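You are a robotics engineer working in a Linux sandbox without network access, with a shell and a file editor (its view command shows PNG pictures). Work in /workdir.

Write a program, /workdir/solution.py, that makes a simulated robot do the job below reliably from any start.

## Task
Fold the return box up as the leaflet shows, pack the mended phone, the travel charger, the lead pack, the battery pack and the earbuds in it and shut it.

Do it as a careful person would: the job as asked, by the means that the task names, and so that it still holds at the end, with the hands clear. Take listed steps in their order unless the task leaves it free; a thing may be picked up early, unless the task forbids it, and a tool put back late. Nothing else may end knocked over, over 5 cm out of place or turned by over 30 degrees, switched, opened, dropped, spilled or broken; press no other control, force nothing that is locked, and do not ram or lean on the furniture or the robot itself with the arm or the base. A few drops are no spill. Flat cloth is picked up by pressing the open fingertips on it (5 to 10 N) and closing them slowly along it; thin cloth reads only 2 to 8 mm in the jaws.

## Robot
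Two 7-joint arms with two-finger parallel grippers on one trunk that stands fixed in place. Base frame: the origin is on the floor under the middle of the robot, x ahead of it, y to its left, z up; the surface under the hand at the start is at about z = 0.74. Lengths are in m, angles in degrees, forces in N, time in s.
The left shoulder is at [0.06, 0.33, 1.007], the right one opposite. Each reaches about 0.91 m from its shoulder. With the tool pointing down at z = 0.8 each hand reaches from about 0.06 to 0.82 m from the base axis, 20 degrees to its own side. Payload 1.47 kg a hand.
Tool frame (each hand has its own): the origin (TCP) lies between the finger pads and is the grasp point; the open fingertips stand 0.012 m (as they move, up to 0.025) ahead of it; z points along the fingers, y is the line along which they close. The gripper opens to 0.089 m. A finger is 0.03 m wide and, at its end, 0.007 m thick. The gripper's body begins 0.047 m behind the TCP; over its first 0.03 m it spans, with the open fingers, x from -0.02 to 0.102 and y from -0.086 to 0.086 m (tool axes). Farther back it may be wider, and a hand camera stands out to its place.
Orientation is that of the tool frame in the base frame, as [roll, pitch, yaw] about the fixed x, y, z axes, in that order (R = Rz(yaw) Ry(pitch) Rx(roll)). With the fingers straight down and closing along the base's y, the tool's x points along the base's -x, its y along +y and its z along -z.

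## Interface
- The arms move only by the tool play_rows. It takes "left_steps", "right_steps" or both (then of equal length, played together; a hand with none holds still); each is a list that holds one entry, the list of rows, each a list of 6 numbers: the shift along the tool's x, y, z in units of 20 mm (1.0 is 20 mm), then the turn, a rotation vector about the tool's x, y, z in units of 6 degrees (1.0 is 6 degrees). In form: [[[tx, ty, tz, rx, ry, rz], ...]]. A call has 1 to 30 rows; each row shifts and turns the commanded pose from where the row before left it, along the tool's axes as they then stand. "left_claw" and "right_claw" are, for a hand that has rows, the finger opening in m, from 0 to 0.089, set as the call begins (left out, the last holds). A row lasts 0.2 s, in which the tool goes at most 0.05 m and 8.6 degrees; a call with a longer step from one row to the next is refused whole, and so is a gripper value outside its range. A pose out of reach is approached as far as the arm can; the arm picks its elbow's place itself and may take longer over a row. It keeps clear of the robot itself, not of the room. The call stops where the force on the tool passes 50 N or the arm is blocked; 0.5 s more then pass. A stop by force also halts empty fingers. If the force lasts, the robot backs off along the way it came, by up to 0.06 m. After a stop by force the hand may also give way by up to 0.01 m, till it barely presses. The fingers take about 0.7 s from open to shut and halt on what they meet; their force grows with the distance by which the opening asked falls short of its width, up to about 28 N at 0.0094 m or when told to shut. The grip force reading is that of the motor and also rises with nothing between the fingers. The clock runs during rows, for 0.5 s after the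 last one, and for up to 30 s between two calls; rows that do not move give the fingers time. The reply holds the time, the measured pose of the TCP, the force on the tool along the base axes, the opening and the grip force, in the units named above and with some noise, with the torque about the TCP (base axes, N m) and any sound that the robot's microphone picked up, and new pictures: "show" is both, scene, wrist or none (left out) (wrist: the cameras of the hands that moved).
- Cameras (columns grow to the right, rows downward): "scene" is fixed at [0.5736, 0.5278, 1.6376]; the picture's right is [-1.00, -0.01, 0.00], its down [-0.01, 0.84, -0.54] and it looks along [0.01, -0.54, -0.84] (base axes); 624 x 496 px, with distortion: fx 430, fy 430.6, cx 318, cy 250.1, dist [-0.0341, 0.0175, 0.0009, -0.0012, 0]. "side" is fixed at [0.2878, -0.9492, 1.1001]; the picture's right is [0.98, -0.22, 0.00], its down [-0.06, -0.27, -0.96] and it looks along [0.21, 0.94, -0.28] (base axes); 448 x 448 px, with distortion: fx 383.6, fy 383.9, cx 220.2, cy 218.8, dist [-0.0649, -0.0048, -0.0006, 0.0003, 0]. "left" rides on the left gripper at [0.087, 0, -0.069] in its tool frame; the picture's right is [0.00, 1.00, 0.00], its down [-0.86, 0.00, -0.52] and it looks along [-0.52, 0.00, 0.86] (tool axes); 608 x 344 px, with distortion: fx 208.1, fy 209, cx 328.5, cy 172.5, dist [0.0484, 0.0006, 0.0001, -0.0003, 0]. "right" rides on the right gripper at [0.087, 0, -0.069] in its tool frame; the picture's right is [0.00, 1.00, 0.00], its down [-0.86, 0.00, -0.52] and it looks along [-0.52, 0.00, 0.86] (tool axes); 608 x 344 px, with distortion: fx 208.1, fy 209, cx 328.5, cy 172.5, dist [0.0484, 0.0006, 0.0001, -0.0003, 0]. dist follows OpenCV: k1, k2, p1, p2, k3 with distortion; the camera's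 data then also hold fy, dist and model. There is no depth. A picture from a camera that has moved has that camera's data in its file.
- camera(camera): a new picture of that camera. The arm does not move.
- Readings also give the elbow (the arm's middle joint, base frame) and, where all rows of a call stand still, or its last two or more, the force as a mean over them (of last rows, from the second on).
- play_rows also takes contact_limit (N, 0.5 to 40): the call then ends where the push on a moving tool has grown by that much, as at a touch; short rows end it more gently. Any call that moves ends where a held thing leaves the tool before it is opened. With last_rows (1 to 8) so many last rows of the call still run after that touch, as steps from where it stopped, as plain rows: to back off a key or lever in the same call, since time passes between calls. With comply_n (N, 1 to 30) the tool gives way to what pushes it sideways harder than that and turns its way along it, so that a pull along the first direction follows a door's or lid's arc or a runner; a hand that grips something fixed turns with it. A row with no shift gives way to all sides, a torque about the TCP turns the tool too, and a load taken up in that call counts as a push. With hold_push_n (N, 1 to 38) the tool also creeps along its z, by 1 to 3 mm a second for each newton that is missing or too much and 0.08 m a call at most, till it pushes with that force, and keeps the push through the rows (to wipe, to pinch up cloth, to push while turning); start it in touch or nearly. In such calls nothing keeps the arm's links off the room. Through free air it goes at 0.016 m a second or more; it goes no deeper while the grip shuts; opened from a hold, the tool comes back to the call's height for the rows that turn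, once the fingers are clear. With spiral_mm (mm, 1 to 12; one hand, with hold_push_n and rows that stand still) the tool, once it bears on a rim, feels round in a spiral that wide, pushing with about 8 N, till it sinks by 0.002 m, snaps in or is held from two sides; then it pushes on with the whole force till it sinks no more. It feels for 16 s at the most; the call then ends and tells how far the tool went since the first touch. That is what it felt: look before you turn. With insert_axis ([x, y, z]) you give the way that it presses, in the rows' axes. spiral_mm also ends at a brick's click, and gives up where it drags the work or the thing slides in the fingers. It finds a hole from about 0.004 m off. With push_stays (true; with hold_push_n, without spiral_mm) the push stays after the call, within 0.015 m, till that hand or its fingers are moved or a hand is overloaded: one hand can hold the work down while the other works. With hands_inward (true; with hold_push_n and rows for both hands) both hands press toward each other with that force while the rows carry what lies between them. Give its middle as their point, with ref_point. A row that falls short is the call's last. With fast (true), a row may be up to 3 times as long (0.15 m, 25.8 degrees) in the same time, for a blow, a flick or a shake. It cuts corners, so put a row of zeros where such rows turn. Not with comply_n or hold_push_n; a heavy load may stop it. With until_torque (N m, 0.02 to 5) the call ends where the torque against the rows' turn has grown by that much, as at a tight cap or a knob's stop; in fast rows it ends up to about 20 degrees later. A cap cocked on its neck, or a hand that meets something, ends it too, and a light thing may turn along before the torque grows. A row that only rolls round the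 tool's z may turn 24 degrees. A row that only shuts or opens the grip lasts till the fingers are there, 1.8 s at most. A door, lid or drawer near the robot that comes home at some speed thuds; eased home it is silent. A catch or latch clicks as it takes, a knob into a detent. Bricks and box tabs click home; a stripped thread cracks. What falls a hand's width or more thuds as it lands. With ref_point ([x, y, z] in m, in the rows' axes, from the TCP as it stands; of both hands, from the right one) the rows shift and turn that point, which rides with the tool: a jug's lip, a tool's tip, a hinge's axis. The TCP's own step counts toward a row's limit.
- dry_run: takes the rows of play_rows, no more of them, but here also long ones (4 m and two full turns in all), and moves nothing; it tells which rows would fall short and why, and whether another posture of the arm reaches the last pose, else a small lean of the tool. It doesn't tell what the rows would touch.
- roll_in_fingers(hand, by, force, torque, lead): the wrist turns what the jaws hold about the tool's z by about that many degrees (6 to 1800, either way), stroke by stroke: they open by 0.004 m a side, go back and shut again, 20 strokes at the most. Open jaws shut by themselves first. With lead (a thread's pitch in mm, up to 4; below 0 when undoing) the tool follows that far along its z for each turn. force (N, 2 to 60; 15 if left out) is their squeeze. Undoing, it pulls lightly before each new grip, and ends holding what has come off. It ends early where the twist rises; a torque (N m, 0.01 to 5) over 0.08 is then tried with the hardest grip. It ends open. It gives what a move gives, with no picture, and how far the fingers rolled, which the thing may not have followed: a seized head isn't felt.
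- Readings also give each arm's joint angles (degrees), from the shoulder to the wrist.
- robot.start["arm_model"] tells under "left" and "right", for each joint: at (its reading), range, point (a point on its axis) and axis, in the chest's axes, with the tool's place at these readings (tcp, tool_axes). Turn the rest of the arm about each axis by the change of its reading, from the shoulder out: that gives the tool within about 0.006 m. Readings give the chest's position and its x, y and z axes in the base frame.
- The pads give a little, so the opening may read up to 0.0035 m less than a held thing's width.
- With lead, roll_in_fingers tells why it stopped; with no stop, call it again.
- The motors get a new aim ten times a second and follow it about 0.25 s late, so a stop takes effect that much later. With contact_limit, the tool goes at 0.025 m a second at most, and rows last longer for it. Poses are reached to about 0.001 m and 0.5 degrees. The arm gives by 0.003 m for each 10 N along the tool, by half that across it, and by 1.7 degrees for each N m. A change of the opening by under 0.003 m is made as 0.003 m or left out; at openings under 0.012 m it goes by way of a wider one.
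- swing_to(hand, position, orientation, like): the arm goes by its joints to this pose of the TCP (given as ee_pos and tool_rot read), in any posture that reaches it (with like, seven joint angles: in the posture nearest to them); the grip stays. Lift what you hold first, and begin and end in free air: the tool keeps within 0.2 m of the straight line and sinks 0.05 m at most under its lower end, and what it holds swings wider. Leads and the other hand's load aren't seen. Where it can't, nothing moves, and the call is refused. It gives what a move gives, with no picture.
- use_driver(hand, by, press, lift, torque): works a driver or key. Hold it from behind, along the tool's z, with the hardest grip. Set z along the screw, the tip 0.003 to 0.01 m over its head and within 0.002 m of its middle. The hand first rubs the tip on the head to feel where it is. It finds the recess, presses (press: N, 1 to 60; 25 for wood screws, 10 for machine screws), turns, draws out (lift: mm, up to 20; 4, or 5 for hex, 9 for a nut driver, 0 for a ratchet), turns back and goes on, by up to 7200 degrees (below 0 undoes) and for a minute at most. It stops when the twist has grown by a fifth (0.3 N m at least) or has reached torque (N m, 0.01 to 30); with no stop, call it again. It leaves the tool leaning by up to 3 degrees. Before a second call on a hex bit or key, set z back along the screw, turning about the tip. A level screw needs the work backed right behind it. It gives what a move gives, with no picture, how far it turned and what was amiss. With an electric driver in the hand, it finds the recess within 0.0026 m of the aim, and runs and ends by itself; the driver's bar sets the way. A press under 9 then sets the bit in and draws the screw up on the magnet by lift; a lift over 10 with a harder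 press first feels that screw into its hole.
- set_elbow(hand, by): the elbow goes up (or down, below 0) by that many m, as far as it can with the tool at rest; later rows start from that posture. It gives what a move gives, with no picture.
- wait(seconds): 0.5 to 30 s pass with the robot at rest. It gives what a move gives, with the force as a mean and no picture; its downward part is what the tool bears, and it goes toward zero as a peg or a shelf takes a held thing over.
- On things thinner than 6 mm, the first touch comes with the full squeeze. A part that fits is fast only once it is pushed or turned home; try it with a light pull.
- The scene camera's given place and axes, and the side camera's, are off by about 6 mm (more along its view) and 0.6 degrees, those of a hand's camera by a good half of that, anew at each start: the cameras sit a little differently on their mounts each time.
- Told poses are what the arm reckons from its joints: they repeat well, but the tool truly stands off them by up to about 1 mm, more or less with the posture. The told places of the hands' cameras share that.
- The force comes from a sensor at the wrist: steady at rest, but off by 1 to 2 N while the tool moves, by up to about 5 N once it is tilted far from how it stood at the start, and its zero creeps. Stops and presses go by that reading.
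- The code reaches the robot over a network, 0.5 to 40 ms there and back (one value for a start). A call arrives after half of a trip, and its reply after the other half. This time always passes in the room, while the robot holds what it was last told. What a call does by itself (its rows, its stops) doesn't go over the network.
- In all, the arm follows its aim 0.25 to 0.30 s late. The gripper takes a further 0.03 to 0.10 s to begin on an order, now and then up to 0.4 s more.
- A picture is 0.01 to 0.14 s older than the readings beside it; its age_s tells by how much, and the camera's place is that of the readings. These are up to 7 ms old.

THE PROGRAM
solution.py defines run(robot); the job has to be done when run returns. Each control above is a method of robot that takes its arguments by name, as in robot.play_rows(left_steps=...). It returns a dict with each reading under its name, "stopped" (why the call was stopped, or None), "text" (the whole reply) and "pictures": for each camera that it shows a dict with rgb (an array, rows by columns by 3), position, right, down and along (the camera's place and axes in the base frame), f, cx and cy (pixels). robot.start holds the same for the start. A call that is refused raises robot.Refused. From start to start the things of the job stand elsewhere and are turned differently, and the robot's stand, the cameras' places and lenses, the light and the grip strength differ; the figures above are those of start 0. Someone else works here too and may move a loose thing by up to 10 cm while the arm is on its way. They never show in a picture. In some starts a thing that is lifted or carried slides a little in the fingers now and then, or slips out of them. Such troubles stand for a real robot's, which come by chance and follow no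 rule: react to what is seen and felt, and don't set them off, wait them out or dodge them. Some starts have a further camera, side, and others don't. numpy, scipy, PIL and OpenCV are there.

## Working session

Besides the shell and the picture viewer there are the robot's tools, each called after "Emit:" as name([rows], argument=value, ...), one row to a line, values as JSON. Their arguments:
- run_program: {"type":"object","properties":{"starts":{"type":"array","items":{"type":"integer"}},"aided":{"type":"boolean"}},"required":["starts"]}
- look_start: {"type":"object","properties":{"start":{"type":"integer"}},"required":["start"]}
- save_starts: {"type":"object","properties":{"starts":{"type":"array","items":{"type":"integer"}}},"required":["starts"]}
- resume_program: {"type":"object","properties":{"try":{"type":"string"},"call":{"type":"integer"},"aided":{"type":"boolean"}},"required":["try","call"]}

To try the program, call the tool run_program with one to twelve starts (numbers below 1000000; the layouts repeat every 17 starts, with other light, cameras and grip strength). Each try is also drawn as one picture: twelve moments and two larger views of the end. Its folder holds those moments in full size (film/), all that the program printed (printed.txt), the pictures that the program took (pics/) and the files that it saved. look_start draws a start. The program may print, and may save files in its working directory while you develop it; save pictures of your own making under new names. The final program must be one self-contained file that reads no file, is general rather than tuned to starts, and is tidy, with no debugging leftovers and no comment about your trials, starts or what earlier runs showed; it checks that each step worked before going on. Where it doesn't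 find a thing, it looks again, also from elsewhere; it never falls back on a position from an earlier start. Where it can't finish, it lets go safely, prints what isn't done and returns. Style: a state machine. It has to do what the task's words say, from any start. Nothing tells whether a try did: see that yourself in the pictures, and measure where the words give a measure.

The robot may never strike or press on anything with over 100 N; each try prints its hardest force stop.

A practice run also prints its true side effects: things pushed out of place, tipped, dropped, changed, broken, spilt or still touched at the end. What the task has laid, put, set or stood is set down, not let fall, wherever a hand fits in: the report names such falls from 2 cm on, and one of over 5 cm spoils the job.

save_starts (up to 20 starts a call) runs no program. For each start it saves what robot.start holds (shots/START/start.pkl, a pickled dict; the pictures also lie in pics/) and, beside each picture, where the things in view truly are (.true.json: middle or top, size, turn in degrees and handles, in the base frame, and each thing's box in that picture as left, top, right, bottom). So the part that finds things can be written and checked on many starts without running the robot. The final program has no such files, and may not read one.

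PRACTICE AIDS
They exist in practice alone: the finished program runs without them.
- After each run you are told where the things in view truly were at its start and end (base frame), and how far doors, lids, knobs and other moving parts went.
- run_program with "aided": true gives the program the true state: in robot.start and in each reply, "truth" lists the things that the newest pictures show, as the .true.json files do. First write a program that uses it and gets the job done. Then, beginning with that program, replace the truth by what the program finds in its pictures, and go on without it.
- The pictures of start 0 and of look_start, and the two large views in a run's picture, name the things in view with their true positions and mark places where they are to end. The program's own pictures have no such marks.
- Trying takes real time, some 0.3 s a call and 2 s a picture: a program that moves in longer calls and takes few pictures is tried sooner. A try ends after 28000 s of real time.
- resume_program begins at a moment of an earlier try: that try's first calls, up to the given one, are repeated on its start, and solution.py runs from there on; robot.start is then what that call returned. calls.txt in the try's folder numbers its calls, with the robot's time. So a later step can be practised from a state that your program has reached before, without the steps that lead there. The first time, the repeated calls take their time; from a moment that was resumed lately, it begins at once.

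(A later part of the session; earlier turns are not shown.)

Emit:
run_program(starts=[107,108,110,111,112,113], aided=true)

```text
start 107: the program ran to its end; ended at 697 s after 376 calls; force stops 0; side effects: none; picture: runs/054_start107/film.png
truly, at the start (base frame, m): return box middle [0.533, 0.039, 0.741], turned -98.0 degrees; mended phone middle [0.56, 0.284, 0.748], turned -178.0 degrees; return box inside top [0.534, 0.038, 0.743], turned -98.0 degrees; travel charger middle [0.813, 0.24, 0.751], turned 29.0 degrees; lead pack middle [0.488, -0.175, 0.75], turned -106.0 degrees; battery pack middle [0.517, -0.275, 0.748], turned 12.0 degrees; earbuds middle [0.615, -0.278, 0.751], turned -72.0 degrees; return box left front ear middle [0.465, 0.185, 0.741], turned to -0.0 degrees (shut 90.0, open 0.0); return box left side middle [0.552, 0.172, 0.741], turned to 0.0 degrees (shut 90.0, open 0.0); return box left back ear middle [0.635, 0.16, 0.741], turned to 0.0 degrees (shut 90.0, open 0.0); return box front wall middle [0.448, 0.051, 0.741], turned to -0.0 degrees (shut 90.0, open 0.0); return box wall top middle [0.422, 0.054, 0.741], turned to -0.0 degrees (shut 90.0, open 0.0); return box inner wall middle [0.395, 0.058, 0.741], turned to -0.0 degrees (shut 90.0, open 0.0); return box right front ear middle [0.427, -0.083, 0.741], turned to -0.0 degrees (shut 90.0, open 0.0); shallow cell frame middle [0.503, 0.475, 0.746], turned -90.0 degrees; return box back wall middle [0.617, 0.027, 0.741], turned to -0.0 degrees (shut 90.0, open 0.0)
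truly, at the end (base frame, m): return box middle [0.487, 0.179, 0.741], turned -70.0 degrees; mended phone middle [0.517, 0.188, 0.751], turned -160.0 degrees; return box inside top [0.489, 0.18, 0.743], turned -70.0 degrees; travel charger middle [0.456, 0.203, 0.754], turned -70.0 degrees; lead pack middle [0.518, 0.104, 0.753], turned -160.0 degrees; battery pack middle [0.462, 0.253, 0.751], turned -160.0 degrees; earbuds middle [0.474, 0.143, 0.754], turned 110.0 degrees; return box left lid wing middle [0.454, 0.281, 0.771], turned to 90.4 degrees (shut 90.0, open 0.0); return box left side middle [0.449, 0.284, 0.765], turned to 89.2 degrees (shut 90.0, open 0.0); return box left front ear middle [0.404, 0.237, 0.765], turned to 89.6 degrees (shut 90.0, open 0.0); return box wall top middle [0.432, 0.159, 0.789], turned to 85.5 degrees (shut 90.0, open 0.0); return box lid middle [0.494, 0.182, 0.789], turned to 92.5 degrees (shut 90.0, open 0.0); return box left back ear middle [0.513, 0.28, 0.765], turned to 89.4 degrees (shut 90.0, open 0.0); return box lid flap middle [0.44, 0.162, 0.77], turned to 87.1 degrees (shut 90.0, open 0.0); return box inner wall middle [0.436, 0.161, 0.766], turned to 93.6 degrees (shut 90.0, open 0.0); return box front wall middle [0.429, 0.158, 0.765], turned to 89.4 degrees (shut 90.0, open 0.0)
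truly, parts that move: return box left front ear turns from 90 (shut) to 0 (open) degrees: -0 at the start, -27.3 to 149.3 on the way, 89.6 at the end; return box left side turns from 90 (shut) to 0 (open) degrees: 0 at the start, 0 to 145.9 on the way, 89.2 at the end; return box left back ear turns from 90 (shut) to 0 (open) degrees: 0 at the start, -27.2 to 142.6 on the way, 89.4 at the end; return box front wall turns from 90 (shut) to 0 (open) degrees: -0 at the start, -0.1 to 91.7 on the way, 89.4 at the end; return box wall top turns from 90 (shut) to 0 (open) degrees: -0 at the start, -1 to 85.8 on the way, 85.5 at the end; return box inner wall turns from 90 (shut) to 0 (open) degrees: -0 at the start, -1.6 to 121.9 on the way, 93.6 at the end; return box right front ear turns from 90 (shut) to 0 (open) degrees: -0 at the start, -26.8 to 149.1 on the way, 89.6 at the end; return box back wall turns from 90 (shut) to 0 (open) degrees: -0 at the start, -0.4 to 90.5 on the way, 87.3 at the end

start 108: the program ran to its end; ended at 588 s after 327 calls; force stops 0; side effects: none; picture: runs/054_start108/film.png
truly, at the start (base frame, m): return box middle [0.506, -0.004, 0.741], turned -81.0 degrees; mended phone middle [0.641, 0.231, 0.748], turned 93.0 degrees; return box inside top [0.508, -0.004, 0.743], turned -81.0 degrees; travel charger middle [0.473, 0.28, 0.751], turned -98.0 degrees; lead pack middle [0.447, -0.226, 0.75], turned 107.0 degrees; battery pack middle [0.618, -0.249, 0.748], turned -139.0 degrees; earbuds middle [0.469, -0.313, 0.751], turned -166.0 degrees; return box left front ear middle [0.398, 0.115, 0.741], turned to -0.0 degrees (shut 90.0, open 0.0); return box left side middle [0.484, 0.129, 0.741],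 turned to 0.0 degrees (shut 90.0, open 0.0); return box right front ear middle [0.442, -0.151, 0.741], turned to -0.0 degrees (shut 90.0, open 0.0); return box left back ear middle [0.567, 0.143, 0.741], turned to 0.0 degrees (shut 90.0, open 0.0); return box right side middle [0.528, -0.137, 0.741], turned to 0.0 degrees (shut 90.0, open 0.0); return box front wall middle [0.422, -0.018, 0.741], turned to -0.0 degrees (shut 90.0, open 0.0); return box wall top middle [0.395, -0.022, 0.741], turned to -0.0 degrees (shut 90.0, open 0.0); return box inner wall middle [0.369, -0.026, 0.741], turned to -0.0 degrees (shut 90.0, open 0.0); return box right back ear middle [0.611, -0.123, 0.741], turned to 0.0 degrees (shut 90.0, open 0.0)
truly, at the end (base frame, m): return box middle [0.441, 0.02, 0.741], turned -74.0 degrees; mended phone middle [0.471, 0.027, 0.751], turned 16.0 degrees; return box inside top [0.443, 0.021, 0.743], turned -74.0 degrees; travel charger middle [0.411, 0.048, 0.754], turned -74.0 degrees; lead pack middle [0.466, -0.059, 0.753], turned 16.0 degrees; battery pack middle [0.421, 0.098, 0.751], turned -164.0 degrees; earbuds middle [0.428, -0.014, 0.754], turned -74.0 degrees; shallow cell frame middle [0.453, 0.425, 0.746], turned -90.0 degrees; return box left lid wing middle [0.416, 0.124, 0.771], turned to 90.1 degrees (shut 90.0, open 0.0); return box left side middle [0.411, 0.128, 0.765], turned to 89.3 degrees (shut 90.0, open 0.0); return box left back ear middle [0.474, 0.118, 0.765], turned to 89.4 degrees (shut 90.0, open 0.0); power bank lid middle [0.54, 0.425, 0.751], turned -90.0 degrees; return box left front ear middle [0.363, 0.084, 0.765], turned to 89.6 degrees (shut 90.0, open 0.0); return box right front ear middle [0.408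, -0.075, 0.765], turned to 89.6 degrees (shut 90.0, open 0.0); return box right side middle [0.472, -0.087, 0.765], turned to 89.3 degrees (shut 90.0, open 0.0); return box right lid wing middle [0.475, -0.08, 0.771], turned to 94.2 degrees (shut 90.0, open 0.0)
truly, parts that move: return box left front ear turns from 90 (shut) to 0 (open) degrees: -0 at the start, -27.9 to 151.2 on the way, 89.6 at the end; return box left side turns from 90 (shut) to 0 (open) degrees: 0 at the start, 0 to 146.1 on the way, 89.3 at the end; return box right front ear turns from 90 (shut) to 0 (open) degrees: -0 at the start, -27.9 to 150.3 on the way, 89.6 at the end; return box left back ear turns from 90 (shut) to 0 (open) degrees: 0 at the start, -27.9 to 144 on the way, 89.4 at the end; return box right side turns from 90 (shut) to 0 (open) degrees: 0 at the start, 0 to 146.3 on the way, 89.3 at the end; return box front wall turns from 90 (shut) to 0 (open) degrees: -0 at the start, -0.1 to 91 on the way, 89.4 at the end; return box wall top turns from 90 (shut) to 0 (open) degrees: -0 at the start, -0 to 98.3 on the way, 90.8 at the end; return box inner wall turns from 90 (shut) to 0 (open) degrees: -0 at the start, -0 to 109.2 on the way, 88.4 at the end

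start 110: the program ran to its end; ended at 319 s after 178 calls; force stops 0; side effects: none; picture: runs/054_start110/film.png
truly, at the start (base frame, m): return box middle [0.393, 0.117, 0.741], turned -79.0 degrees; mended phone middle [0.594, 0.314, 0.748], turned -158.0 degrees; return box inside top [0.395, 0.117, 0.743], turned -79.0 degrees; travel charger middle [0.453, 0.411, 0.751], turned -110.0 degrees; lead pack middle [0.419, -0.117, 0.75], turned 152.0 degrees; battery pack middle [0.408, -0.297, 0.748], turned 31.0 degrees; earbuds middle [0.468, -0.188, 0.751], turned -9.0 degrees; return box left side middle [0.367, 0.249, 0.741], turned to 0.0 degrees (shut 90.0, open 0.0); return box right back ear middle [0.502, 0.001, 0.741], turned to 0.0 degrees (shut 90.0, open 0.0); return box left back ear middle [0.45, 0.265, 0.741], turned to 0.0 degrees (shut 90.0, open 0.0); return box right side middle [0.419, -0.016, 0.741], turned to 0.0 degrees (shut 90.0, open 0.0); return box right lid wing middle [0.582, 0.027, 0.741], turned to 0.0 degrees (shut 90.0, open 0.0); return box leaflet middle [0.637, -0.305, 0.873], turned -90.0 degrees; return box back wall middle [0.477, 0.133, 0.741], turned to -0.0 degrees (shut 90.0, open 0.0); return box left front ear middle [0.281, 0.233, 0.741], turned to -0.0 degrees (shut 90.0, open 0.0); return box left lid wing middle [0.534, 0.271, 0.741], turned to 0.0 degrees (shut 90.0, open 0.0)
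truly, at the end (base frame, m): return box middle [0.37, 0.143, 0.741], turned -86.0 degrees; mended phone middle [0.6, 0.317, 0.748], turned -147.0 degrees; return box inside top [0.371, 0.143, 0.743], turned -86.0 degrees; travel charger middle [0.453, 0.411, 0.751], turned -110.0 degrees; lead pack middle [0.419, -0.117, 0.75], turned 152.0 degrees; battery pack middle [0.408, -0.297, 0.748], turned 31.0 degrees; earbuds middle [0.468, -0.188, 0.751], turned -9.0 degrees; return box left side middle [0.361, 0.255, 0.765], turned to 88.1 degrees (shut 90.0, open 0.0); return box left back ear middle [0.426, 0.234, 0.766], turned to 80.0 degrees (shut 90.0, open 0.0); return box left front ear middle [0.304, 0.222, 0.766], turned to 87.2 degrees (shut 90.0, open 0.0); return box left lid wing middle [0.528, 0.279, 0.742], turned to 0.0 degrees (shut 90.0, open 0.0); return box leaflet middle [0.637, -0.305, 0.873], turned -90.0 degrees; return box back wall middle [0.455, 0.149, 0.742], turned to 0.0 degrees (shut 90.0, open 0.0); return box lid middle [0.535, 0.155, 0.742], turned to -0.0 degrees (shut 90.0, open 0.0); return box front wall middle [0.285, 0.137, 0.742], turned to 0.1 degrees (shut 90.0, open 0.0); power bank sleeve middle [0.48, 0.525, 0.781], turned -90.0 degrees
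truly, parts that move: return box left side turns from 90 (shut) to 0 (open) degrees: 0 at the start, 0 to 147.6 on the way, 88.1 at the end; return box right back ear turns from 90 (shut) to 0 (open) degrees: 0 at the start, -35.5 to 137.9 on the way, 78.3 at the end; return box left back ear turns from 90 (shut) to 0 (open) degrees: 0 at the start, -32.1 to 140.2 on the way, 80 at the end; return box right side turns from 90 (shut) to 0 (open) degrees: 0 at the start, 0 to 148.4 on the way, 83.3 at the end; return box right lid wing turns from 90 (shut) to 0 (open) degrees: 0 at the start, 0 to 0.1 on the way, 0.1 at the end; return box back wall turns from 90 (shut) to 0 (open) degrees: -0 at the start, -0.1 to 0.2 on the way, 0 at the end; return box left front ear turns from 90 (shut) to 0 (open) degrees: -0 at the start, -32.2 to 151.5 on the way, 87.2 at the end; return box left lid wing turns from 90 (shut) to 0 (open) degrees: 0 at the start, 0 to 0 on the way, 0 at the end
PARK (front wall): the load left the fingers
FRONT_WALL (front wall): the arm was held up: out of reach
FRONT_WALL (front wall): the arm was held up: out of reach
FRONT_WALL (front wall): the arm was held up: out of reach
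FRONT_WALL (front wall): the arm was held up: out of reach
FRONT_WALL (front wall): the arm was held up: out of reach
FRONT_WALL (front wall): the arm was held up: out of reach
Not done: front wall, left wing, right wing, flap, raising the lid, packing, keeping the lid raised, shutting the lid

start 111: the program ran to its end; ended at 601 s after 336 calls; force stops 0; side effects: none; picture: runs/054_start111/film.png
truly, at the start (base frame, m): return box middle [0.444, -0.004, 0.741], turned -65.0 degrees; mended phone middle [0.42, 0.29, 0.748], turned -161.0 degrees; return box inside top [0.446, -0.003, 0.743], turned -65.0 degrees; travel charger middle [0.582, 0.245, 0.751], turned -179.0 degrees; lead pack middle [0.342, -0.342, 0.75], turned -113.0 degrees; battery pack middle [0.36, -0.237, 0.748], turned -23.0 degrees; earbuds middle [0.48, -0.288, 0.751], turned 113.0 degrees; return box right front ear middle [0.423, -0.163, 0.741], turned to -0.0 degrees (shut 90.0, open 0.0); return box left back ear middle [0.463, 0.154, 0.741], turned to 0.0 degrees (shut 90.0, open 0.0); return box left side middle [0.386, 0.118, 0.741], turned to 0.0 degrees (shut 90.0, open 0.0); return box left lid wing middle [0.542, 0.181, 0.741], turned to 0.0 degrees (shut 90.0, open 0.0); return box right side middle [0.502, -0.126, 0.741], turned to 0.0 degrees (shut 90.0, open 0.0); return box back wall middle [0.521, 0.033, 0.741], turned to -0.0 degrees (shut 90.0, open 0.0); return box left front ear middle [0.307, 0.08, 0.741], turned to -0.0 degrees (shut 90.0, open 0.0); return box lid middle [0.593, 0.067, 0.741], turned to -0.0 degrees (shut 90.0, open 0.0); return box wall top middle [0.343, -0.052, 0.741], turned to -0.0 degrees (shut 90.0, open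 0.0)
truly, at the end (base frame, m): return box middle [0.416, 0.039, 0.741], turned -81.0 degrees; mended phone middle [0.449, 0.046, 0.751], turned -171.0 degrees; return box inside top [0.418, 0.039, 0.743], turned -81.0 degrees; travel charger middle [0.391, 0.069, 0.754], turned -81.0 degrees; lead pack middle [0.435, -0.038, 0.753], turned -171.0 degrees; battery pack middle [0.409, 0.12, 0.751], turned -171.0 degrees; earbuds middle [0.405, 0.008, 0.754], turned -82.0 degrees; return box left lid wing middle [0.403, 0.145, 0.771], turned to 89.9 degrees (shut 90.0, open 0.0); return box left side middle [0.4, 0.15, 0.765], turned to 89.1 degrees (shut 90.0, open 0.0); power bank lid middle [0.44, 0.425, 0.751], turned -90.0 degrees; power bank sleeve middle [0.53, 0.425, 0.781], turned -90.0 degrees; shallow cell frame middle [0.353, 0.425, 0.746], turned -90.0 degrees; return box left back ear middle [0.461, 0.132, 0.765], turned to 89.5 degrees (shut 90.0, open 0.0); return box left front ear middle [0.346, 0.112, 0.765], turned to 89.6 degrees (shut 90.0, open 0.0); return box leaflet middle [0.665, -0.395, 0.873], turned -94.0 degrees; return box right side middle [0.433, -0.072, 0.765], turned to 89.1 degrees (shut 90.0, open 0.0)
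truly, parts that move: return box right front ear turns from 90 (shut) to 0 (open) degrees: -0 at the start, -28.7 to 149.7 on the way, 89.6 at the end; return box left back ear turns from 90 (shut) to 0 (open) degrees: 0 at the start, -29.7 to 140.2 on the way, 89.5 at the end; return box left side turns from 90 (shut) to 0 (open) degrees: 0 at the start, 0 to 147.1 on the way, 89.1 at the end; return box left lid wing turns from 90 (shut) to 0 (open) degrees: 0 at the start, 0 to 157.8 on the way, 89.9 at the end; return box right side turns from 90 (shut) to 0 (open) degrees: 0 at the start, 0 to 146.9 on the way, 89.1 at the end; return box back wall turns from 90 (shut) to 0 (open) degrees: -0 at the start, -0.4 to 90.5 on the way, 88.8 at the end; return box left front ear turns from 90 (shut) to 0 (open) degrees: -0 at the start, -29.7 to 149.4 on the way, 89.6 at the end; return box lid turns from 90 (shut) to 0 (open) degrees: -0 at the start, -0.1 to 91.1 on the way, 91.1 at the end

start 112: the program ran to its end; ended at 956 s after 560 calls; force stops 0; side effects: none; picture: runs/054_start112/film.png
truly, at the start (base frame, m): return box middle [0.524, -0.111, 0.741], turned -79.0 degrees; mended phone middle [0.479, 0.127, 0.748], turned -146.0 degrees; return box inside top [0.525, -0.111, 0.743], turned -79.0 degrees; travel charger middle [0.721, 0.127, 0.751], turned -79.0 degrees; lead pack middle [0.512, -0.464, 0.75], turned 29.0 degrees; battery pack middle [0.442, -0.372, 0.748], turned -126.0 degrees; earbuds middle [0.521, -0.355, 0.751], turned 168.0 degrees; return box leaflet middle [0.699, -0.488, 0.873], turned -80.0 degrees; return box right front ear middle [0.463, -0.26, 0.741], turned to -0.0 degrees (shut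 90.0, open 0.0); return box right side middle [0.549, -0.244, 0.741], turned to 0.0 degrees (shut 90.0, open 0.0); return box left front ear middle [0.412, 0.005, 0.741], turned to -0.0 degrees (shut 90.0, open 0.0); return box left side middle [0.498, 0.022, 0.741], turned to 0.0 degrees (shut 90.0, open 0.0); return box right back ear middle [0.632, -0.228, 0.741], turned to 0.0 degrees (shut 90.0, open 0.0); return box wall top middle [0.413, -0.132, 0.741], turned to -0.0 degrees (shut 90.0, open 0.0); return box front wall middle [0.44, -0.127, 0.741], turned to -0.0 degrees (shut 90.0, open 0.0); return box inner wall middle [0.387, -0.137, 0.741], turned to -0.0 degrees (shut 90.0, open 0.0)
truly, at the end (base frame, m): return box middle [0.416, 0.115, 0.741], turned -96.0 degrees; mended phone middle [0.447, 0.108, 0.751], turned 174.0 degrees; return box inside top [0.417, 0.115, 0.743], turned -96.0 degrees; travel charger middle [0.397, 0.151, 0.754], turned -97.0 degrees; lead pack middle [0.411, 0.035, 0.753], turned 174.0 degrees; battery pack middle [0.426, 0.195, 0.751], turned 174.0 degrees; earbuds middle [0.39, 0.089, 0.754], turned 84.0 degrees; return box left lid wing middle [0.432, 0.221, 0.771], turned to 89.8 degrees (shut 90.0, open 0.0); return box left side middle [0.428, 0.226, 0.765], turned to 89.2 degrees (shut 90.0, open 0.0); shallow cell frame middle [0.403, 0.325, 0.746], turned -90.0 degrees; return box left front ear middle [0.367, 0.204, 0.765], turned to 89.6 degrees (shut 90.0, open 0.0); power bank lid middle [0.49, 0.325, 0.751], turned -90.0 degrees; return box left back ear middle [0.483, 0.193, 0.765], turned to 89.4 degrees (shut 90.0, open 0.0); return box wall top middle [0.357, 0.122, 0.789], turned to 86.7 degrees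 (shut 90.0, open 0.0); return box lid middle [0.423, 0.114, 0.789], turned to 92.6 degrees (shut 90.0, open 0.0); power bank sleeve middle [0.58, 0.325, 0.781], turned -90.0 degrees
truly, parts that move: return box right front ear turns from 90 (shut) to 0 (open) degrees: -0 at the start, -28.3 to 149.5 on the way, 89.6 at the end; return box right side turns from 90 (shut) to 0 (open) degrees: 0 at the start, 0 to 146.8 on the way, 89.3 at the end; return box left front ear turns from 90 (shut) to 0 (open) degrees: -0 at the start, -28.6 to 148.4 on the way, 89.6 at the end; return box left side turns from 90 (shut) to 0 (open) degrees: 0 at the start, 0 to 146.8 on the way, 89.2 at the end; return box right back ear turns from 90 (shut) to 0 (open) degrees: 0 at the start, -28.2 to 138.9 on the way, 89.4 at the end; return box wall top turns from 90 (shut) to 0 (open) degrees: -0 at the start, -0.8 to 97.9 on the way, 86.7 at the end; return box front wall turns from 90 (shut) to 0 (open) degrees: -0 at the start, -0.5 to 90.8 on the way, 89.4 at the end; return box inner wall turns from 90 (shut) to 0 (open) degrees: -0 at the start, -0.5 to 109.4 on the way, 92.5 at the end
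PACK (packing): the load left the fingers
PACK (packing): the mended phone is not where it was
PACK (packing): the mended phone is not where it was
PACK (packing): the mended phone is not where it was
PACK (packing): the mended phone is not where it was
PACK (packing): the mended phone is not where it was
PACK (packing): the mended phone is not where it was
PACK (packing): the mended phone is not where it was
PACK (packing): the mended phone is not where it was
PACK (packing): the mended phone is not where it was
PACK (packing): the mended phone is not where it was
PACK (packing): the mended phone is not where it was
PACK (packing): the travel charger is not where it was
PACK (packing): the load left the fingers

start 113: the program ran to its end; ended at 928 s after 545 calls; force stops 0; side effects: battery pack was let fall 3 cm into its place; picture: runs/054_start113/film.png
truly, at the start (base frame, m): return box middle [0.382, 0.005, 0.741], turned -69.0 degrees; mended phone middle [0.39, 0.286, 0.748], turned 107.0 degrees; return box inside top [0.383, 0.006, 0.743], turned -69.0 degrees; travel charger middle [0.274, 0.201, 0.751], turned -164.0 degrees; lead pack middle [0.33, -0.325, 0.75], turned -154.0 degrees; battery pack middle [0.458, -0.26, 0.748], turned -18.0 degrees; earbuds middle [0.264, -0.198, 0.751], turned 10.0 degrees; return box left back ear middle [0.414, 0.162, 0.741], turned to 0.0 degrees (shut 90.0, open 0.0); return box left lid wing middle [0.495, 0.181, 0.741], turned to 0.0 degrees (shut 90.0, open 0.0); return box left side middle [0.334, 0.132, 0.741], turned to 0.0 degrees (shut 90.0, open 0.0); return box back wall middle [0.461, 0.035, 0.741], turned to -0.0 degrees (shut 90.0, open 0.0); return box lid middle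 [0.536, 0.063, 0.741], turned to -0.0 degrees (shut 90.0, open 0.0); return box right side middle [0.429, -0.121, 0.741], turned to 0.0 degrees (shut 90.0, open 0.0); return box right front ear middle [0.347, -0.152, 0.741], turned to -0.0 degrees (shut 90.0, open 0.0); return box lid flap middle [0.607, 0.09, 0.741], turned to 0.0 degrees (shut 90.0, open 0.0); return box left front ear middle [0.252, 0.101, 0.741], turned to -0.0 degrees (shut 90.0, open 0.0)
truly, at the end (base frame, m): return box middle [0.374, 0.082, 0.741], turned -91.0 degrees; mended phone middle [0.406, 0.079, 0.751], turned 0.0 degrees; return box inside top [0.376, 0.082, 0.743], turned -91.0 degrees; travel charger middle [0.345, 0.114, 0.754], turned -91.0 degrees; lead pack middle [0.376, 0.003, 0.753], turned 180.0 degrees; battery pack middle [0.399, 0.127, 0.767], turned 160.0 degrees; earbuds middle [0.352, 0.052, 0.754], turned 89.0 degrees; return box left lid wing middle [0.512, 0.187, 0.819], turned to 90.5 degrees (shut 90.0, open 0.0); return box left side middle [0.376, 0.194, 0.765], turned to 89.2 degrees (shut 90.0, open 0.0); return box left back ear middle [0.436, 0.167, 0.765], turned to 84.6 degrees (shut 90.0, open 0.0); return box left front ear middle [0.317, 0.165, 0.765], turned to 89.6 degrees (shut 90.0, open 0.0); return box leaflet middle [0.615, -0.365, 0.873], turned -92.0 degrees; power bank sleeve middle [0.48, 0.475, 0.781], turned -90.0 degrees; power bank lid middle [0.39, 0.475, 0.751], turned -90.0 degrees; return box lid flap middle [0.563, 0.079, 0.857], turned to 55.6 degrees (shut 90.0, open 0.0); return box wall top middle [0.316, 0.083, 0.789], turned to 89.9 degrees (shut 90.0, open 0.0)
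truly, parts that move: return box left back ear turns from 90 (shut) to 0 (open) degrees: 0 at the start, -37.1 to 142 on the way, 84.6 at the end; return box left lid wing turns from 90 (shut) to 0 (open) degrees: 0 at the start, 0 to 157.8 on the way, 90.5 at the end; return box left side turns from 90 (shut) to 0 (open) degrees: 0 at the start, 0 to 148.7 on the way, 89.2 at the end; return box back wall turns from 90 (shut) to 0 (open) degrees: -0 at the start, -0.3 to 81.8 on the way, 37.2 at the end; return box lid turns from 90 (shut) to 0 (open) degrees: -0 at the start, -0.4 to 0.2 on the way, -0.4 at the end; return box right side turns from 90 (shut) to 0 (open) degrees: 0 at the start, 0 to 146.6 on the way, 89.2 at the end; return box right front ear turns from 90 (shut) to 0 (open) degrees: -0 at the start, -27.9 to 148.3 on the way, 89.6 at the end; return box lid flap turns from 90 (shut) to 0 (open) degrees: 0 at the start, 0 to 112.2 on the way, 55.6 at the end
PACK (packing): the arm was held up: out of reach
PACK (packing): the fingers met something on the way down to the battery pack
PACK (packing): the battery pack is not where it was
PACK (packing): the battery pack is not where it was
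PACK (packing): the fingers met something on the way down to the battery pack
PACK (packing): the battery pack is not where it was
PACK (packing): the battery pack is not where it was
PACK (packing): the battery pack is not where it was
PACK (packing): the battery pack is not where it was
PACK (packing): the battery pack does not lie still
PACK (packing): the fingers met something on the way down to the battery pack
PACK (packing): the battery pack is not where it was
PACK (packing): the battery pack is not where it was
PACK (packing): the battery pack is not where it was
PACK (packing): the battery pack is not where it was
PACK (packing): the battery pack is not where it was
Not done: packing, keeping the lid raised, shutting the lid
```

```bash
cd /workdir && wc -l src/*.py && cat src/a_*.py src/b_*.py
```

```text
  313 src/a_geometry.py
  128 src/b_arms.py
  300 src/c_vision.py
  133 src/d_things.py
   47 src/e_bench.py
  129 src/f_steps.py
  152 src/g_plans.py
  529 src/h_job.py
 1731 total
"""Folds a flat mailer blank into a box, packs five things in it and shuts the lid.

Lengths are in mm, angles in degrees, forces in N. The world frame is the robot's base frame
lifted onto the bench. In the box frame u runs from the front wall to the lid, v to the left
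and z up, from the middle of the box's floor.
"""
import enum
import itertools
from collections import Counter, namedtuple

import cv2
import numpy as np
from scipy.optimize import least_squares
from scipy.spatial import cKDTree
from scipy.spatial.transform import Rotation

BENCH_HEIGHT = 740.0
HANDS = ('left', 'right')
SIGN = {'left': 1, 'right': -1}
OTHER = {'left': 'right', 'right': 'left'}


class Trouble(Exception):
    """A step did not go as intended."""


# ---------------------------------------------------------------- frames

def cos(degrees):
    return np.cos(np.radians(degrees))


def sin(degrees):
    return np.sin(np.radians(degrees))


def unit(vectors):
    vectors = np.asarray(vectors, float)
    return vectors / np.maximum(np.linalg.norm(vectors, axis=-1, keepdims=True), 1e-9)


def rotation(vector):
    return Rotation.from_rotvec(np.radians(vector)).as_matrix()


def frame(position=(0, 0, 0), axes=np.eye(3)):
    result = np.eye(4)
    result[:3, :3], result[:3, 3] = axes, position
    return result


def planar(x, y, yaw):
    return frame((x, y, 0), ((cos(yaw), -sin(yaw), 0), (sin(yaw), cos(yaw), 0), (0, 0, 1)))


def yaw_of(pose):
    return np.degrees(np.arctan2(pose[1, 0], pose[0, 0]))


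def place_of(pose):
    return np.array([pose[0, 3], pose[1, 3], yaw_of(pose)])


def shifted(pose, by):
    return frame(by) @ pose


def hinged(point, axis, angle):
    """The motion that turns about a line."""
    axes = rotation(np.multiply(axis, angle))
    return frame(point - axes @ point, axes)


def carry(pose, points):
    """Points taken along by a pose, or by each of a stack of poses."""
    origin = pose[:3, 3] if pose.ndim == 2 else pose[..., None, :3, 3]
    return np.asarray(points, float) @ np.swapaxes(pose[..., :3, :3], -1, -2) + origin


def corners(*spans):
    return np.array(list(itertools.product(*spans)), float)


def lattice(spans, pitch):
    """Points that fill a block, its corners among them."""
    return corners(*(np.linspace(a, b, 1 + int(np.ceil(abs(b - a) / pitch))) for a, b in spans))


def gap(points, pose, low, high):
    """The distance of points from a block, negative inside it."""
    local = carry(inverse(pose), points)
    beyond = np.maximum(low - local, local - high)
    return length(np.maximum(beyond, 0), axis=-1) + np.minimum(beyond.max(-1), 0)


def excess(value, limit):
    return np.maximum(value - limit, 0)


inverse = np.linalg.inv
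length = np.linalg.norm


# ---------------------------------------------------------------- the hand

FINGER_HALF_WIDTH = 14.7
FINGER_THICKNESS = 7.0
EASY_REACH = 615.0
EASY_TWIST = 152.0
SHOULDERS = {hand: np.array([60.0, 330.0 * sign, 1007 - BENCH_HEIGHT]) for hand, sign in SIGN.items()}


def tip_depth(opening):
    """How far the fingertips stand ahead of the TCP; they swing on 55 mm links."""
    return np.sqrt(55.0 ** 2 - (opening / 2 - 9.0) ** 2) - 29.9


def attitude(heading, lean_u=0.0, lean_v=0.0):
    """Fingers down, camera toward `heading`, wrist leaning toward +u and +v."""
    return rotation((-lean_v, lean_u, 0)) @ rotation((0, 0, heading)) @ np.diag([1.0, -1.0, -1.0])


def bearing(poses, hand):
    """The direction from the shoulder to the tool."""
    way = poses[..., :3, 3] - SHOULDERS[hand]
    return np.degrees(np.arctan2(way[..., 1], way[..., 0]))


def twist(poses, hand):
    """How far the wrist is turned from the middle of its range."""
    heading = np.degrees(np.arctan2(poses[..., 1, 0], poses[..., 0, 0]))
    return (heading - bearing(poses, hand) + 180) % 360 - 180


def angles_of(pose, hand):
    """The inverse of `attitude`, with the heading in the range that this wrist can turn through."""
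    up = -pose[:3, 2]
    lean_u, lean_v = unit(up[:2]) * np.degrees(np.arctan2(length(up[:2]), up[2]))
    heading = yaw_of(rotation((-lean_v, lean_u, 0)).T @ pose[:3, :3])
    lowest = bearing(pose, hand) - 180
    return np.array([(heading - lowest) % 360 + lowest, lean_u, lean_v])


def fingertip(point, axes, opening=0.0, edge=(0.0, 0.0)):
    """The tool pose that puts the fingertips' middle, or the given edge of them, at a point."""
    return frame(np.subtract(point, axes @ (*edge, tip_depth(opening))), axes)


def raised(pose, height):
    """A tool pose, lifted until its fingertips are at least at that height."""
    return shifted(pose, excess(height, carry(pose, (0, 0, tip_depth(0)))[2]) * UP)


def finger_blocks(opening):
    """Corner points, in the tool frame, of each finger's pad and of its knuckle."""
    tip, inner = tip_depth(opening), opening / 2
    blocks = []
    for sign in (-1, 1):
        blocks.append(corners((-15, 15), (sign * inner, sign * (inner + 11)), (tip, tip - 36)))
        blocks.append(np.r_[corners((-16, 16), (sign * inner, sign * (inner + 13)), (tip - 33,)),
                            corners((-19, 19), (sign * inner / 4, sign * (inner + 35)), (tip - 54, -47))])
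    return blocks


def hand_outline(opening, pitch):
    """Points, in the tool frame, that fill the fingers, the gripper's body and the camera."""
    tip, inner = tip_depth(opening), opening / 2
    wide = max(55.0, inner + 42)
    blocks = [((-19, 19), (-inner - 33, inner + 33), (tip - 54, tip - 64)),
              ((-22, 35), (-wide, wide), (-47, -82)), ((-52, 0), (-36, 36), (-82, -120)),
              ((50, 110), (-20, 20), (-62, -100))]
    for sign in (-1, 1):
        blocks += [((-15, 15), (sign * inner, sign * (inner + 8)), (tip, tip - 20)),
                   ((-15, 15), (sign * inner, sign * (inner + 13)), (tip - 30, tip - 42))]
    return np.concatenate([lattice(block, pitch) for block in blocks])


def stretch(poses, hand):
    """The distance from the shoulder to the wrist joint that tool poses ask for."""
    along = poses[..., :3, 2]
    arm = poses[..., :3, 3] - 247 * along - SHOULDERS[hand]
    across = unit(arm - along * np.sum(arm * along, -1, keepdims=True))
    return length(arm - 76 * across, axis=-1)


def strain(poses, hand, spare=0.0):
    """By how much tool poses go beyond what the arm does with ease."""
    return excess(stretch(poses, hand), EASY_REACH - spare) + excess(abs(twist(poses, hand)), EASY_TWIST - spare / 2)


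# ---------------------------------------------------------------- the box and the things

CARD = 2.7
Panel = namedtuple('Panel', 'parent hinge outward outline')
UP = np.array([0.0, 0.0, 1.0])


def panel(parent, outward, outline):
    """A panel of the flat blank; its outline begins on the crease that joins it to its parent."""
    outline = np.array(outline, float)
    return Panel(parent, np.r_[outline[0], CARD / 2], np.r_[outward, 0.0], outline)


def strip(parent, near, far):
    """A panel that lies across the blank, from (u, half width) at its crease to its far edge."""
    return panel(parent, (np.sign(near[0]), 0),
                 [(near[0], -near[1]), near, far, (far[0], -far[1])])


def blank_panels():
    panels = {
        'floor': strip(None, (-61.5, 111.5), (61.5, 111.5)),
        'front wall': strip('floor', (-61.5, 113), (-108.5, 113)),
        'wall top': strip('front wall', (-108.5, 112), (-115.4, 112)),
        'inner wall': strip('wall top', (-115.4, 109), (-160.4, 106.4)),
        'back wall': strip('floor', (61.5, 111), (108.7, 111)),
        'lid': strip('back wall', (108.7, 107.8), (221.4, 107.8)),
        'flap': strip('lid', (221.4, 102.2), (259.8, 90.3)),
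    }
    for hand, sign in SIGN.items():
        def mirrored(*points):
            return np.array(points) * (1, sign)
        side = f'{hand} side'
        panels[side] = panel('floor', (0, sign), mirrored(
            (-58, 111.5), (58, 111.5), (58, 158.7), (-58, 158.7)))
        panels[f'{hand} front ear'] = panel(side, (-1, 0), mirrored(
            (-58, 114.5), (-58, 156.7), (-98, 156.7), (-118.2, 146.5), (-118.2, 114.5)))
        panels[f'{hand} back ear'] = panel(side, (1, 0), mirrored(
            (58, 114.5), (58, 156.7), (92.5, 156.7), (112.7, 146.5), (112.7, 114.5)))
        panels[f'{hand} wing'] = panel('lid', (0, sign), mirrored(
            (115, 107.8), (214.8, 107.8), (199.7, 146), (157, 146), (138.8, 136.4), (122.8, 124.3), (116.3, 116)))
        panels[f'{hand} tab'] = panel('inner wall', (-1, 0), mirrored(
            (-160.4, 45), (-160.4, 78), (-163.4, 78), (-163.4, 45)))
    return panels


PANELS = blank_panels()


def panel_frames(folds):
    """Where each panel's flat coordinates lie in the box frame, given the creases' angles."""
    frames = {None: np.eye(4)}
    for name, part in PANELS.items():
        frames[name] = frames[part.parent]
        if folds.get(name):
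            frames[name] = frames[name] @ hinged(part.hinge, np.cross(part.outward, UP), folds[name])
    return frames


def within(outline, points):
    """Which points lie in a convex outline."""
    edges = np.roll(outline, -1, 0) - outline
    offsets = points[:, None, :2] - outline
    turns = edges[:, 0] * offsets[..., 1] - edges[:, 1] * offsets[..., 0]
    return np.all(turns >= 0, 1) | np.all(turns <= 0, 1)


def box_points(folds, pitch=25):
    """Points spread over all panels, in the box frame."""
    frames, points = panel_frames(folds), []
    for name, part in PANELS.items():
        grid = lattice(zip(part.outline.min(0), part.outline.max(0)), pitch)
        flat = np.r_[grid[within(part.outline, grid)], part.outline]
        points.append(carry(frames[name], np.c_[flat, np.full(len(flat), CARD / 2)]))
    return np.concatenate(points)


def box_blocks(box, folds):
    """Each panel but the floor as a block: pose, low corner, high corner."""
    frames = panel_frames(folds)
    return [(box @ frames[name], np.r_[part.outline.min(0), 0], np.r_[part.outline.max(0), CARD])
            for name, part in PANELS.items() if part.parent]


# size: between the jaws, along the pads, high. rounding: of the upright edges and of the others.
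# berth: its u and v in the box and the direction in which the jaws close on it there.
Kind = namedtuple('Kind', 'size rounding berth')
THINGS = {
    'mended phone': Kind((44, 98, 16), (7, 1), (30, 0, 0)),
    'travel charger': Kind((42, 36, 23), (3, 2), (-22, 31.5, 90)),
    'earbuds': Kind((48, 38, 22), (6, 6), (-22, -30, 90)),
    'lead pack': Kind((68, 38, 20), (0.5, 0.5), (3, -80, 0)),
    'battery pack': Kind((58, 40, 17), (0.5, 0.5), (2, 79, 0)),
}


def hull_of(kind):
    """Points that span a thing's shape, about the middle of its underside."""
    (width, depth, height), (corner, bevel) = kind.size, kind.rounding
    angles = np.r_[0:360:90][:, None] + np.linspace(0.01, 89.99, 4)
    ring = np.stack([cos(angles), sin(angles)], -1).reshape(-1, 2)
    centres = np.sign(ring) * (width / 2 - corner, depth / 2 - corner)
    return np.array([(*point, height / 2 + end * (height / 2 - bevel * (1 - sin(slope))))
                     for end in (-1, 1) for slope in (0, 35, 70)
                     for point in centres + ring * (corner - bevel * (1 - cos(slope)))])


HULLS = {name: hull_of(kind) for name, kind in THINGS.items()}


def thing_block(name, pose):
    size = np.array(THINGS[name].size, float)
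    return pose, size * (-0.5, -0.5, 0), size * (0.5, 0.5, 1)


def berth_of(name):
    return shifted(planar(*THINGS[name].berth), CARD * UP)


def mismatch(pose, other):
    """How far apart two poses of a thing are, and how far turned; a half turn counts as none."""
    x, y, yaw = place_of(inverse(pose) @ other)
    return np.hypot(x, y), abs((yaw + 90) % 180 - 90)


# ---------------------------------------------------------------- the arms

class Slipped(Trouble):
    """What a hand held has left its fingers."""


class Arms:
    """Moves both hands through tool poses and keeps the newest readings."""

    ROW_SHIFT, ROW_TURN, ROWS_PER_CALL = 45.0, 8.2, 30

    def __init__(self, robot):
        self.robot = robot
        self.reading = dict(robot.start)
        self.aim = {hand: self.pose(hand) for hand in HANDS}
        self.clicks = 0

    def pose(self, hand):
        position = np.multiply(self.reading[f'{hand}_ee_pos'], 1000) - BENCH_HEIGHT * UP
        return frame(position, Rotation.from_euler('xyz', self.reading[f'{hand}_tool_rot'], degrees=True).as_matrix())

    def force(self, hand):
        return np.array(self.reading[f'{hand}_force'], float)

    def opening(self, hand):
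        return 1000 * self.reading[f'{hand}_width']

    def note(self, reply):
        self.reading.update(reply)
        self.clicks += sum(line.count('click') for line in reply['text'].splitlines() if line.startswith('heard'))
        return reply

    def wait(self, seconds):
        self.note(self.robot.wait(seconds=seconds))

    def picture(self, hand):
        return self.note(self.robot.camera(camera=hand))['pictures'][hand]

    def paths(self, ways, step):
        """Cuts the hands' ways into equally many rows that keep within the robot's limits."""
        legs = max(map(len, ways.values()))
        paths = {hand: [self.aim[hand]] for hand in ways}
        for leg in range(legs):
            ends = {}
            for hand, way in ways.items():
                ends[hand] = [np.r_[pose[:3, 3], angles_of(pose, hand)]
                              for pose in (paths[hand][-1], way[min(leg, len(way) - 1)])]
            rows = max(max(length(b[:3] - a[:3]) / step, length(b[3:] - a[3:]) / self.ROW_TURN)
                       for a, b in ends.values())
            rows = max(1, int(np.ceil(rows - 1e-6)))
            while True:
                pieces = {hand: [frame(x[:3], attitude(*x[3:])) for x in np.linspace(a, b, rows + 1)]
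                          for hand, (a, b) in ends.items()}
                if all(6 * length(self.row(a, b)[3:]) < 8.55
                       for piece in pieces.values() for a, b in zip(piece, piece[1:])):
                    break
                rows += 1
            for hand, piece in pieces.items():
                paths[hand] += piece[1:]
        return paths

    @staticmethod
    def row(start, end):
        step = inverse(start) @ end
        turn = np.degrees(Rotation.from_matrix(step[:3, :3]).as_rotvec())
        return [float(x) for x in np.r_[step[:3, 3] / 20, turn / 6]]

    def move(self, ways, jaws=None, pause=0, step=ROW_SHIFT, free=False, holding=False, **options):
        """Plays ways (hand: list of poses), then `pause` still rows. Tells whether a touch ended it.

        `free` says that the ways end in free air, where falling short does no harm and aim and true pose
        can be brought into step.
        """
        jaws = jaws or {}
        paths = self.paths({**{hand: [self.aim[hand]] for hand in jaws}, **ways}, step)
        for path in paths.values():
            path += [path[-1]] * pause
        options.update({f'{hand}_claw': float(np.clip(width, 0, 89)) / 1000 for hand, width in jaws.items()})
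        done, total = 0, len(next(iter(paths.values()))) - 1
        while done < total:
            last = min(total, done + self.ROWS_PER_CALL)
            for hand, path in paths.items():
                options[f'{hand}_steps'] = [[self.row(*path[i:i + 2]) for i in range(done, last)]]
            reply = self.note(self.robot.play_rows(**options))
            short = 'out of reach' in reply['text']
            for hand, path in paths.items():
                self.aim[hand] = path[last]
            if reply['stopped'] or short or 'hold_push_n' in options or (free and last == total):
                self.aim.update({hand: self.pose(hand) for hand in paths})
            if 'held thing' in str(reply['stopped']):
                if holding:
                    raise Slipped('the load left the fingers')
                rest = {hand: path[last:] for hand, path in paths.items()}
                return self.move(rest, free=free)
            if reply['stopped'] and 'contact_limit' in options:
                return True
            if reply['stopped'] or (short and not free):
                raise Trouble(f'the arm was held up: {reply["stopped"] or "out of reach"}')
            done = last
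        return False

    def go(self, hand, *poses, jaws=None, **options):
        way = list(poses) or [self.aim[hand]]
        return self.move({hand: way}, None if jaws is None else {hand: jaws}, **options)

    def swing(self, hand, pose):
        """Goes to a pose by the joints, which leaves the elbow up and the wrist unwound."""
        like = [15 - SIGN[hand] * bearing(pose, hand), 5, -15, 115, 0, 60, SIGN[hand] * twist(pose, hand)]
        self.note(self.robot.swing_to(
            hand=hand, position=((pose[:3, 3] + BENCH_HEIGHT * UP) / 1000).tolist(), like=[float(x) for x in like],
            orientation=Rotation.from_matrix(pose[:3, :3]).as_euler('xyz', degrees=True).tolist()))
        self.aim[hand] = self.pose(hand)

    def is_cramped(self, hand):
        joints = self.reading[f'{hand}_joint angles']
        return joints[1] < -50 or abs(joints[2]) > 70 or abs(joints[4]) > 80

    def above(self, hand, height):
        return raised(self.aim[hand], height)

    def press(self, hand, force, drift=(0, 0, 0)):
        """Presses down and keeps the push on. The hand draws back as the arm's give would creep outward."""
        pose = self.aim[hand]
        back = unit((SHOULDERS[hand] - pose[:3, 3]) * (1, 1, 0)) * force * 0.175 + drift
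        self.go(hand, *[shifted(pose, back * share) for share in (0, 0, 0, 0.33, 0.67, 1)], pause=2,
                hold_push_n=force, push_stays=True, insert_axis=[float(x) for x in -pose[2, :3]])
```

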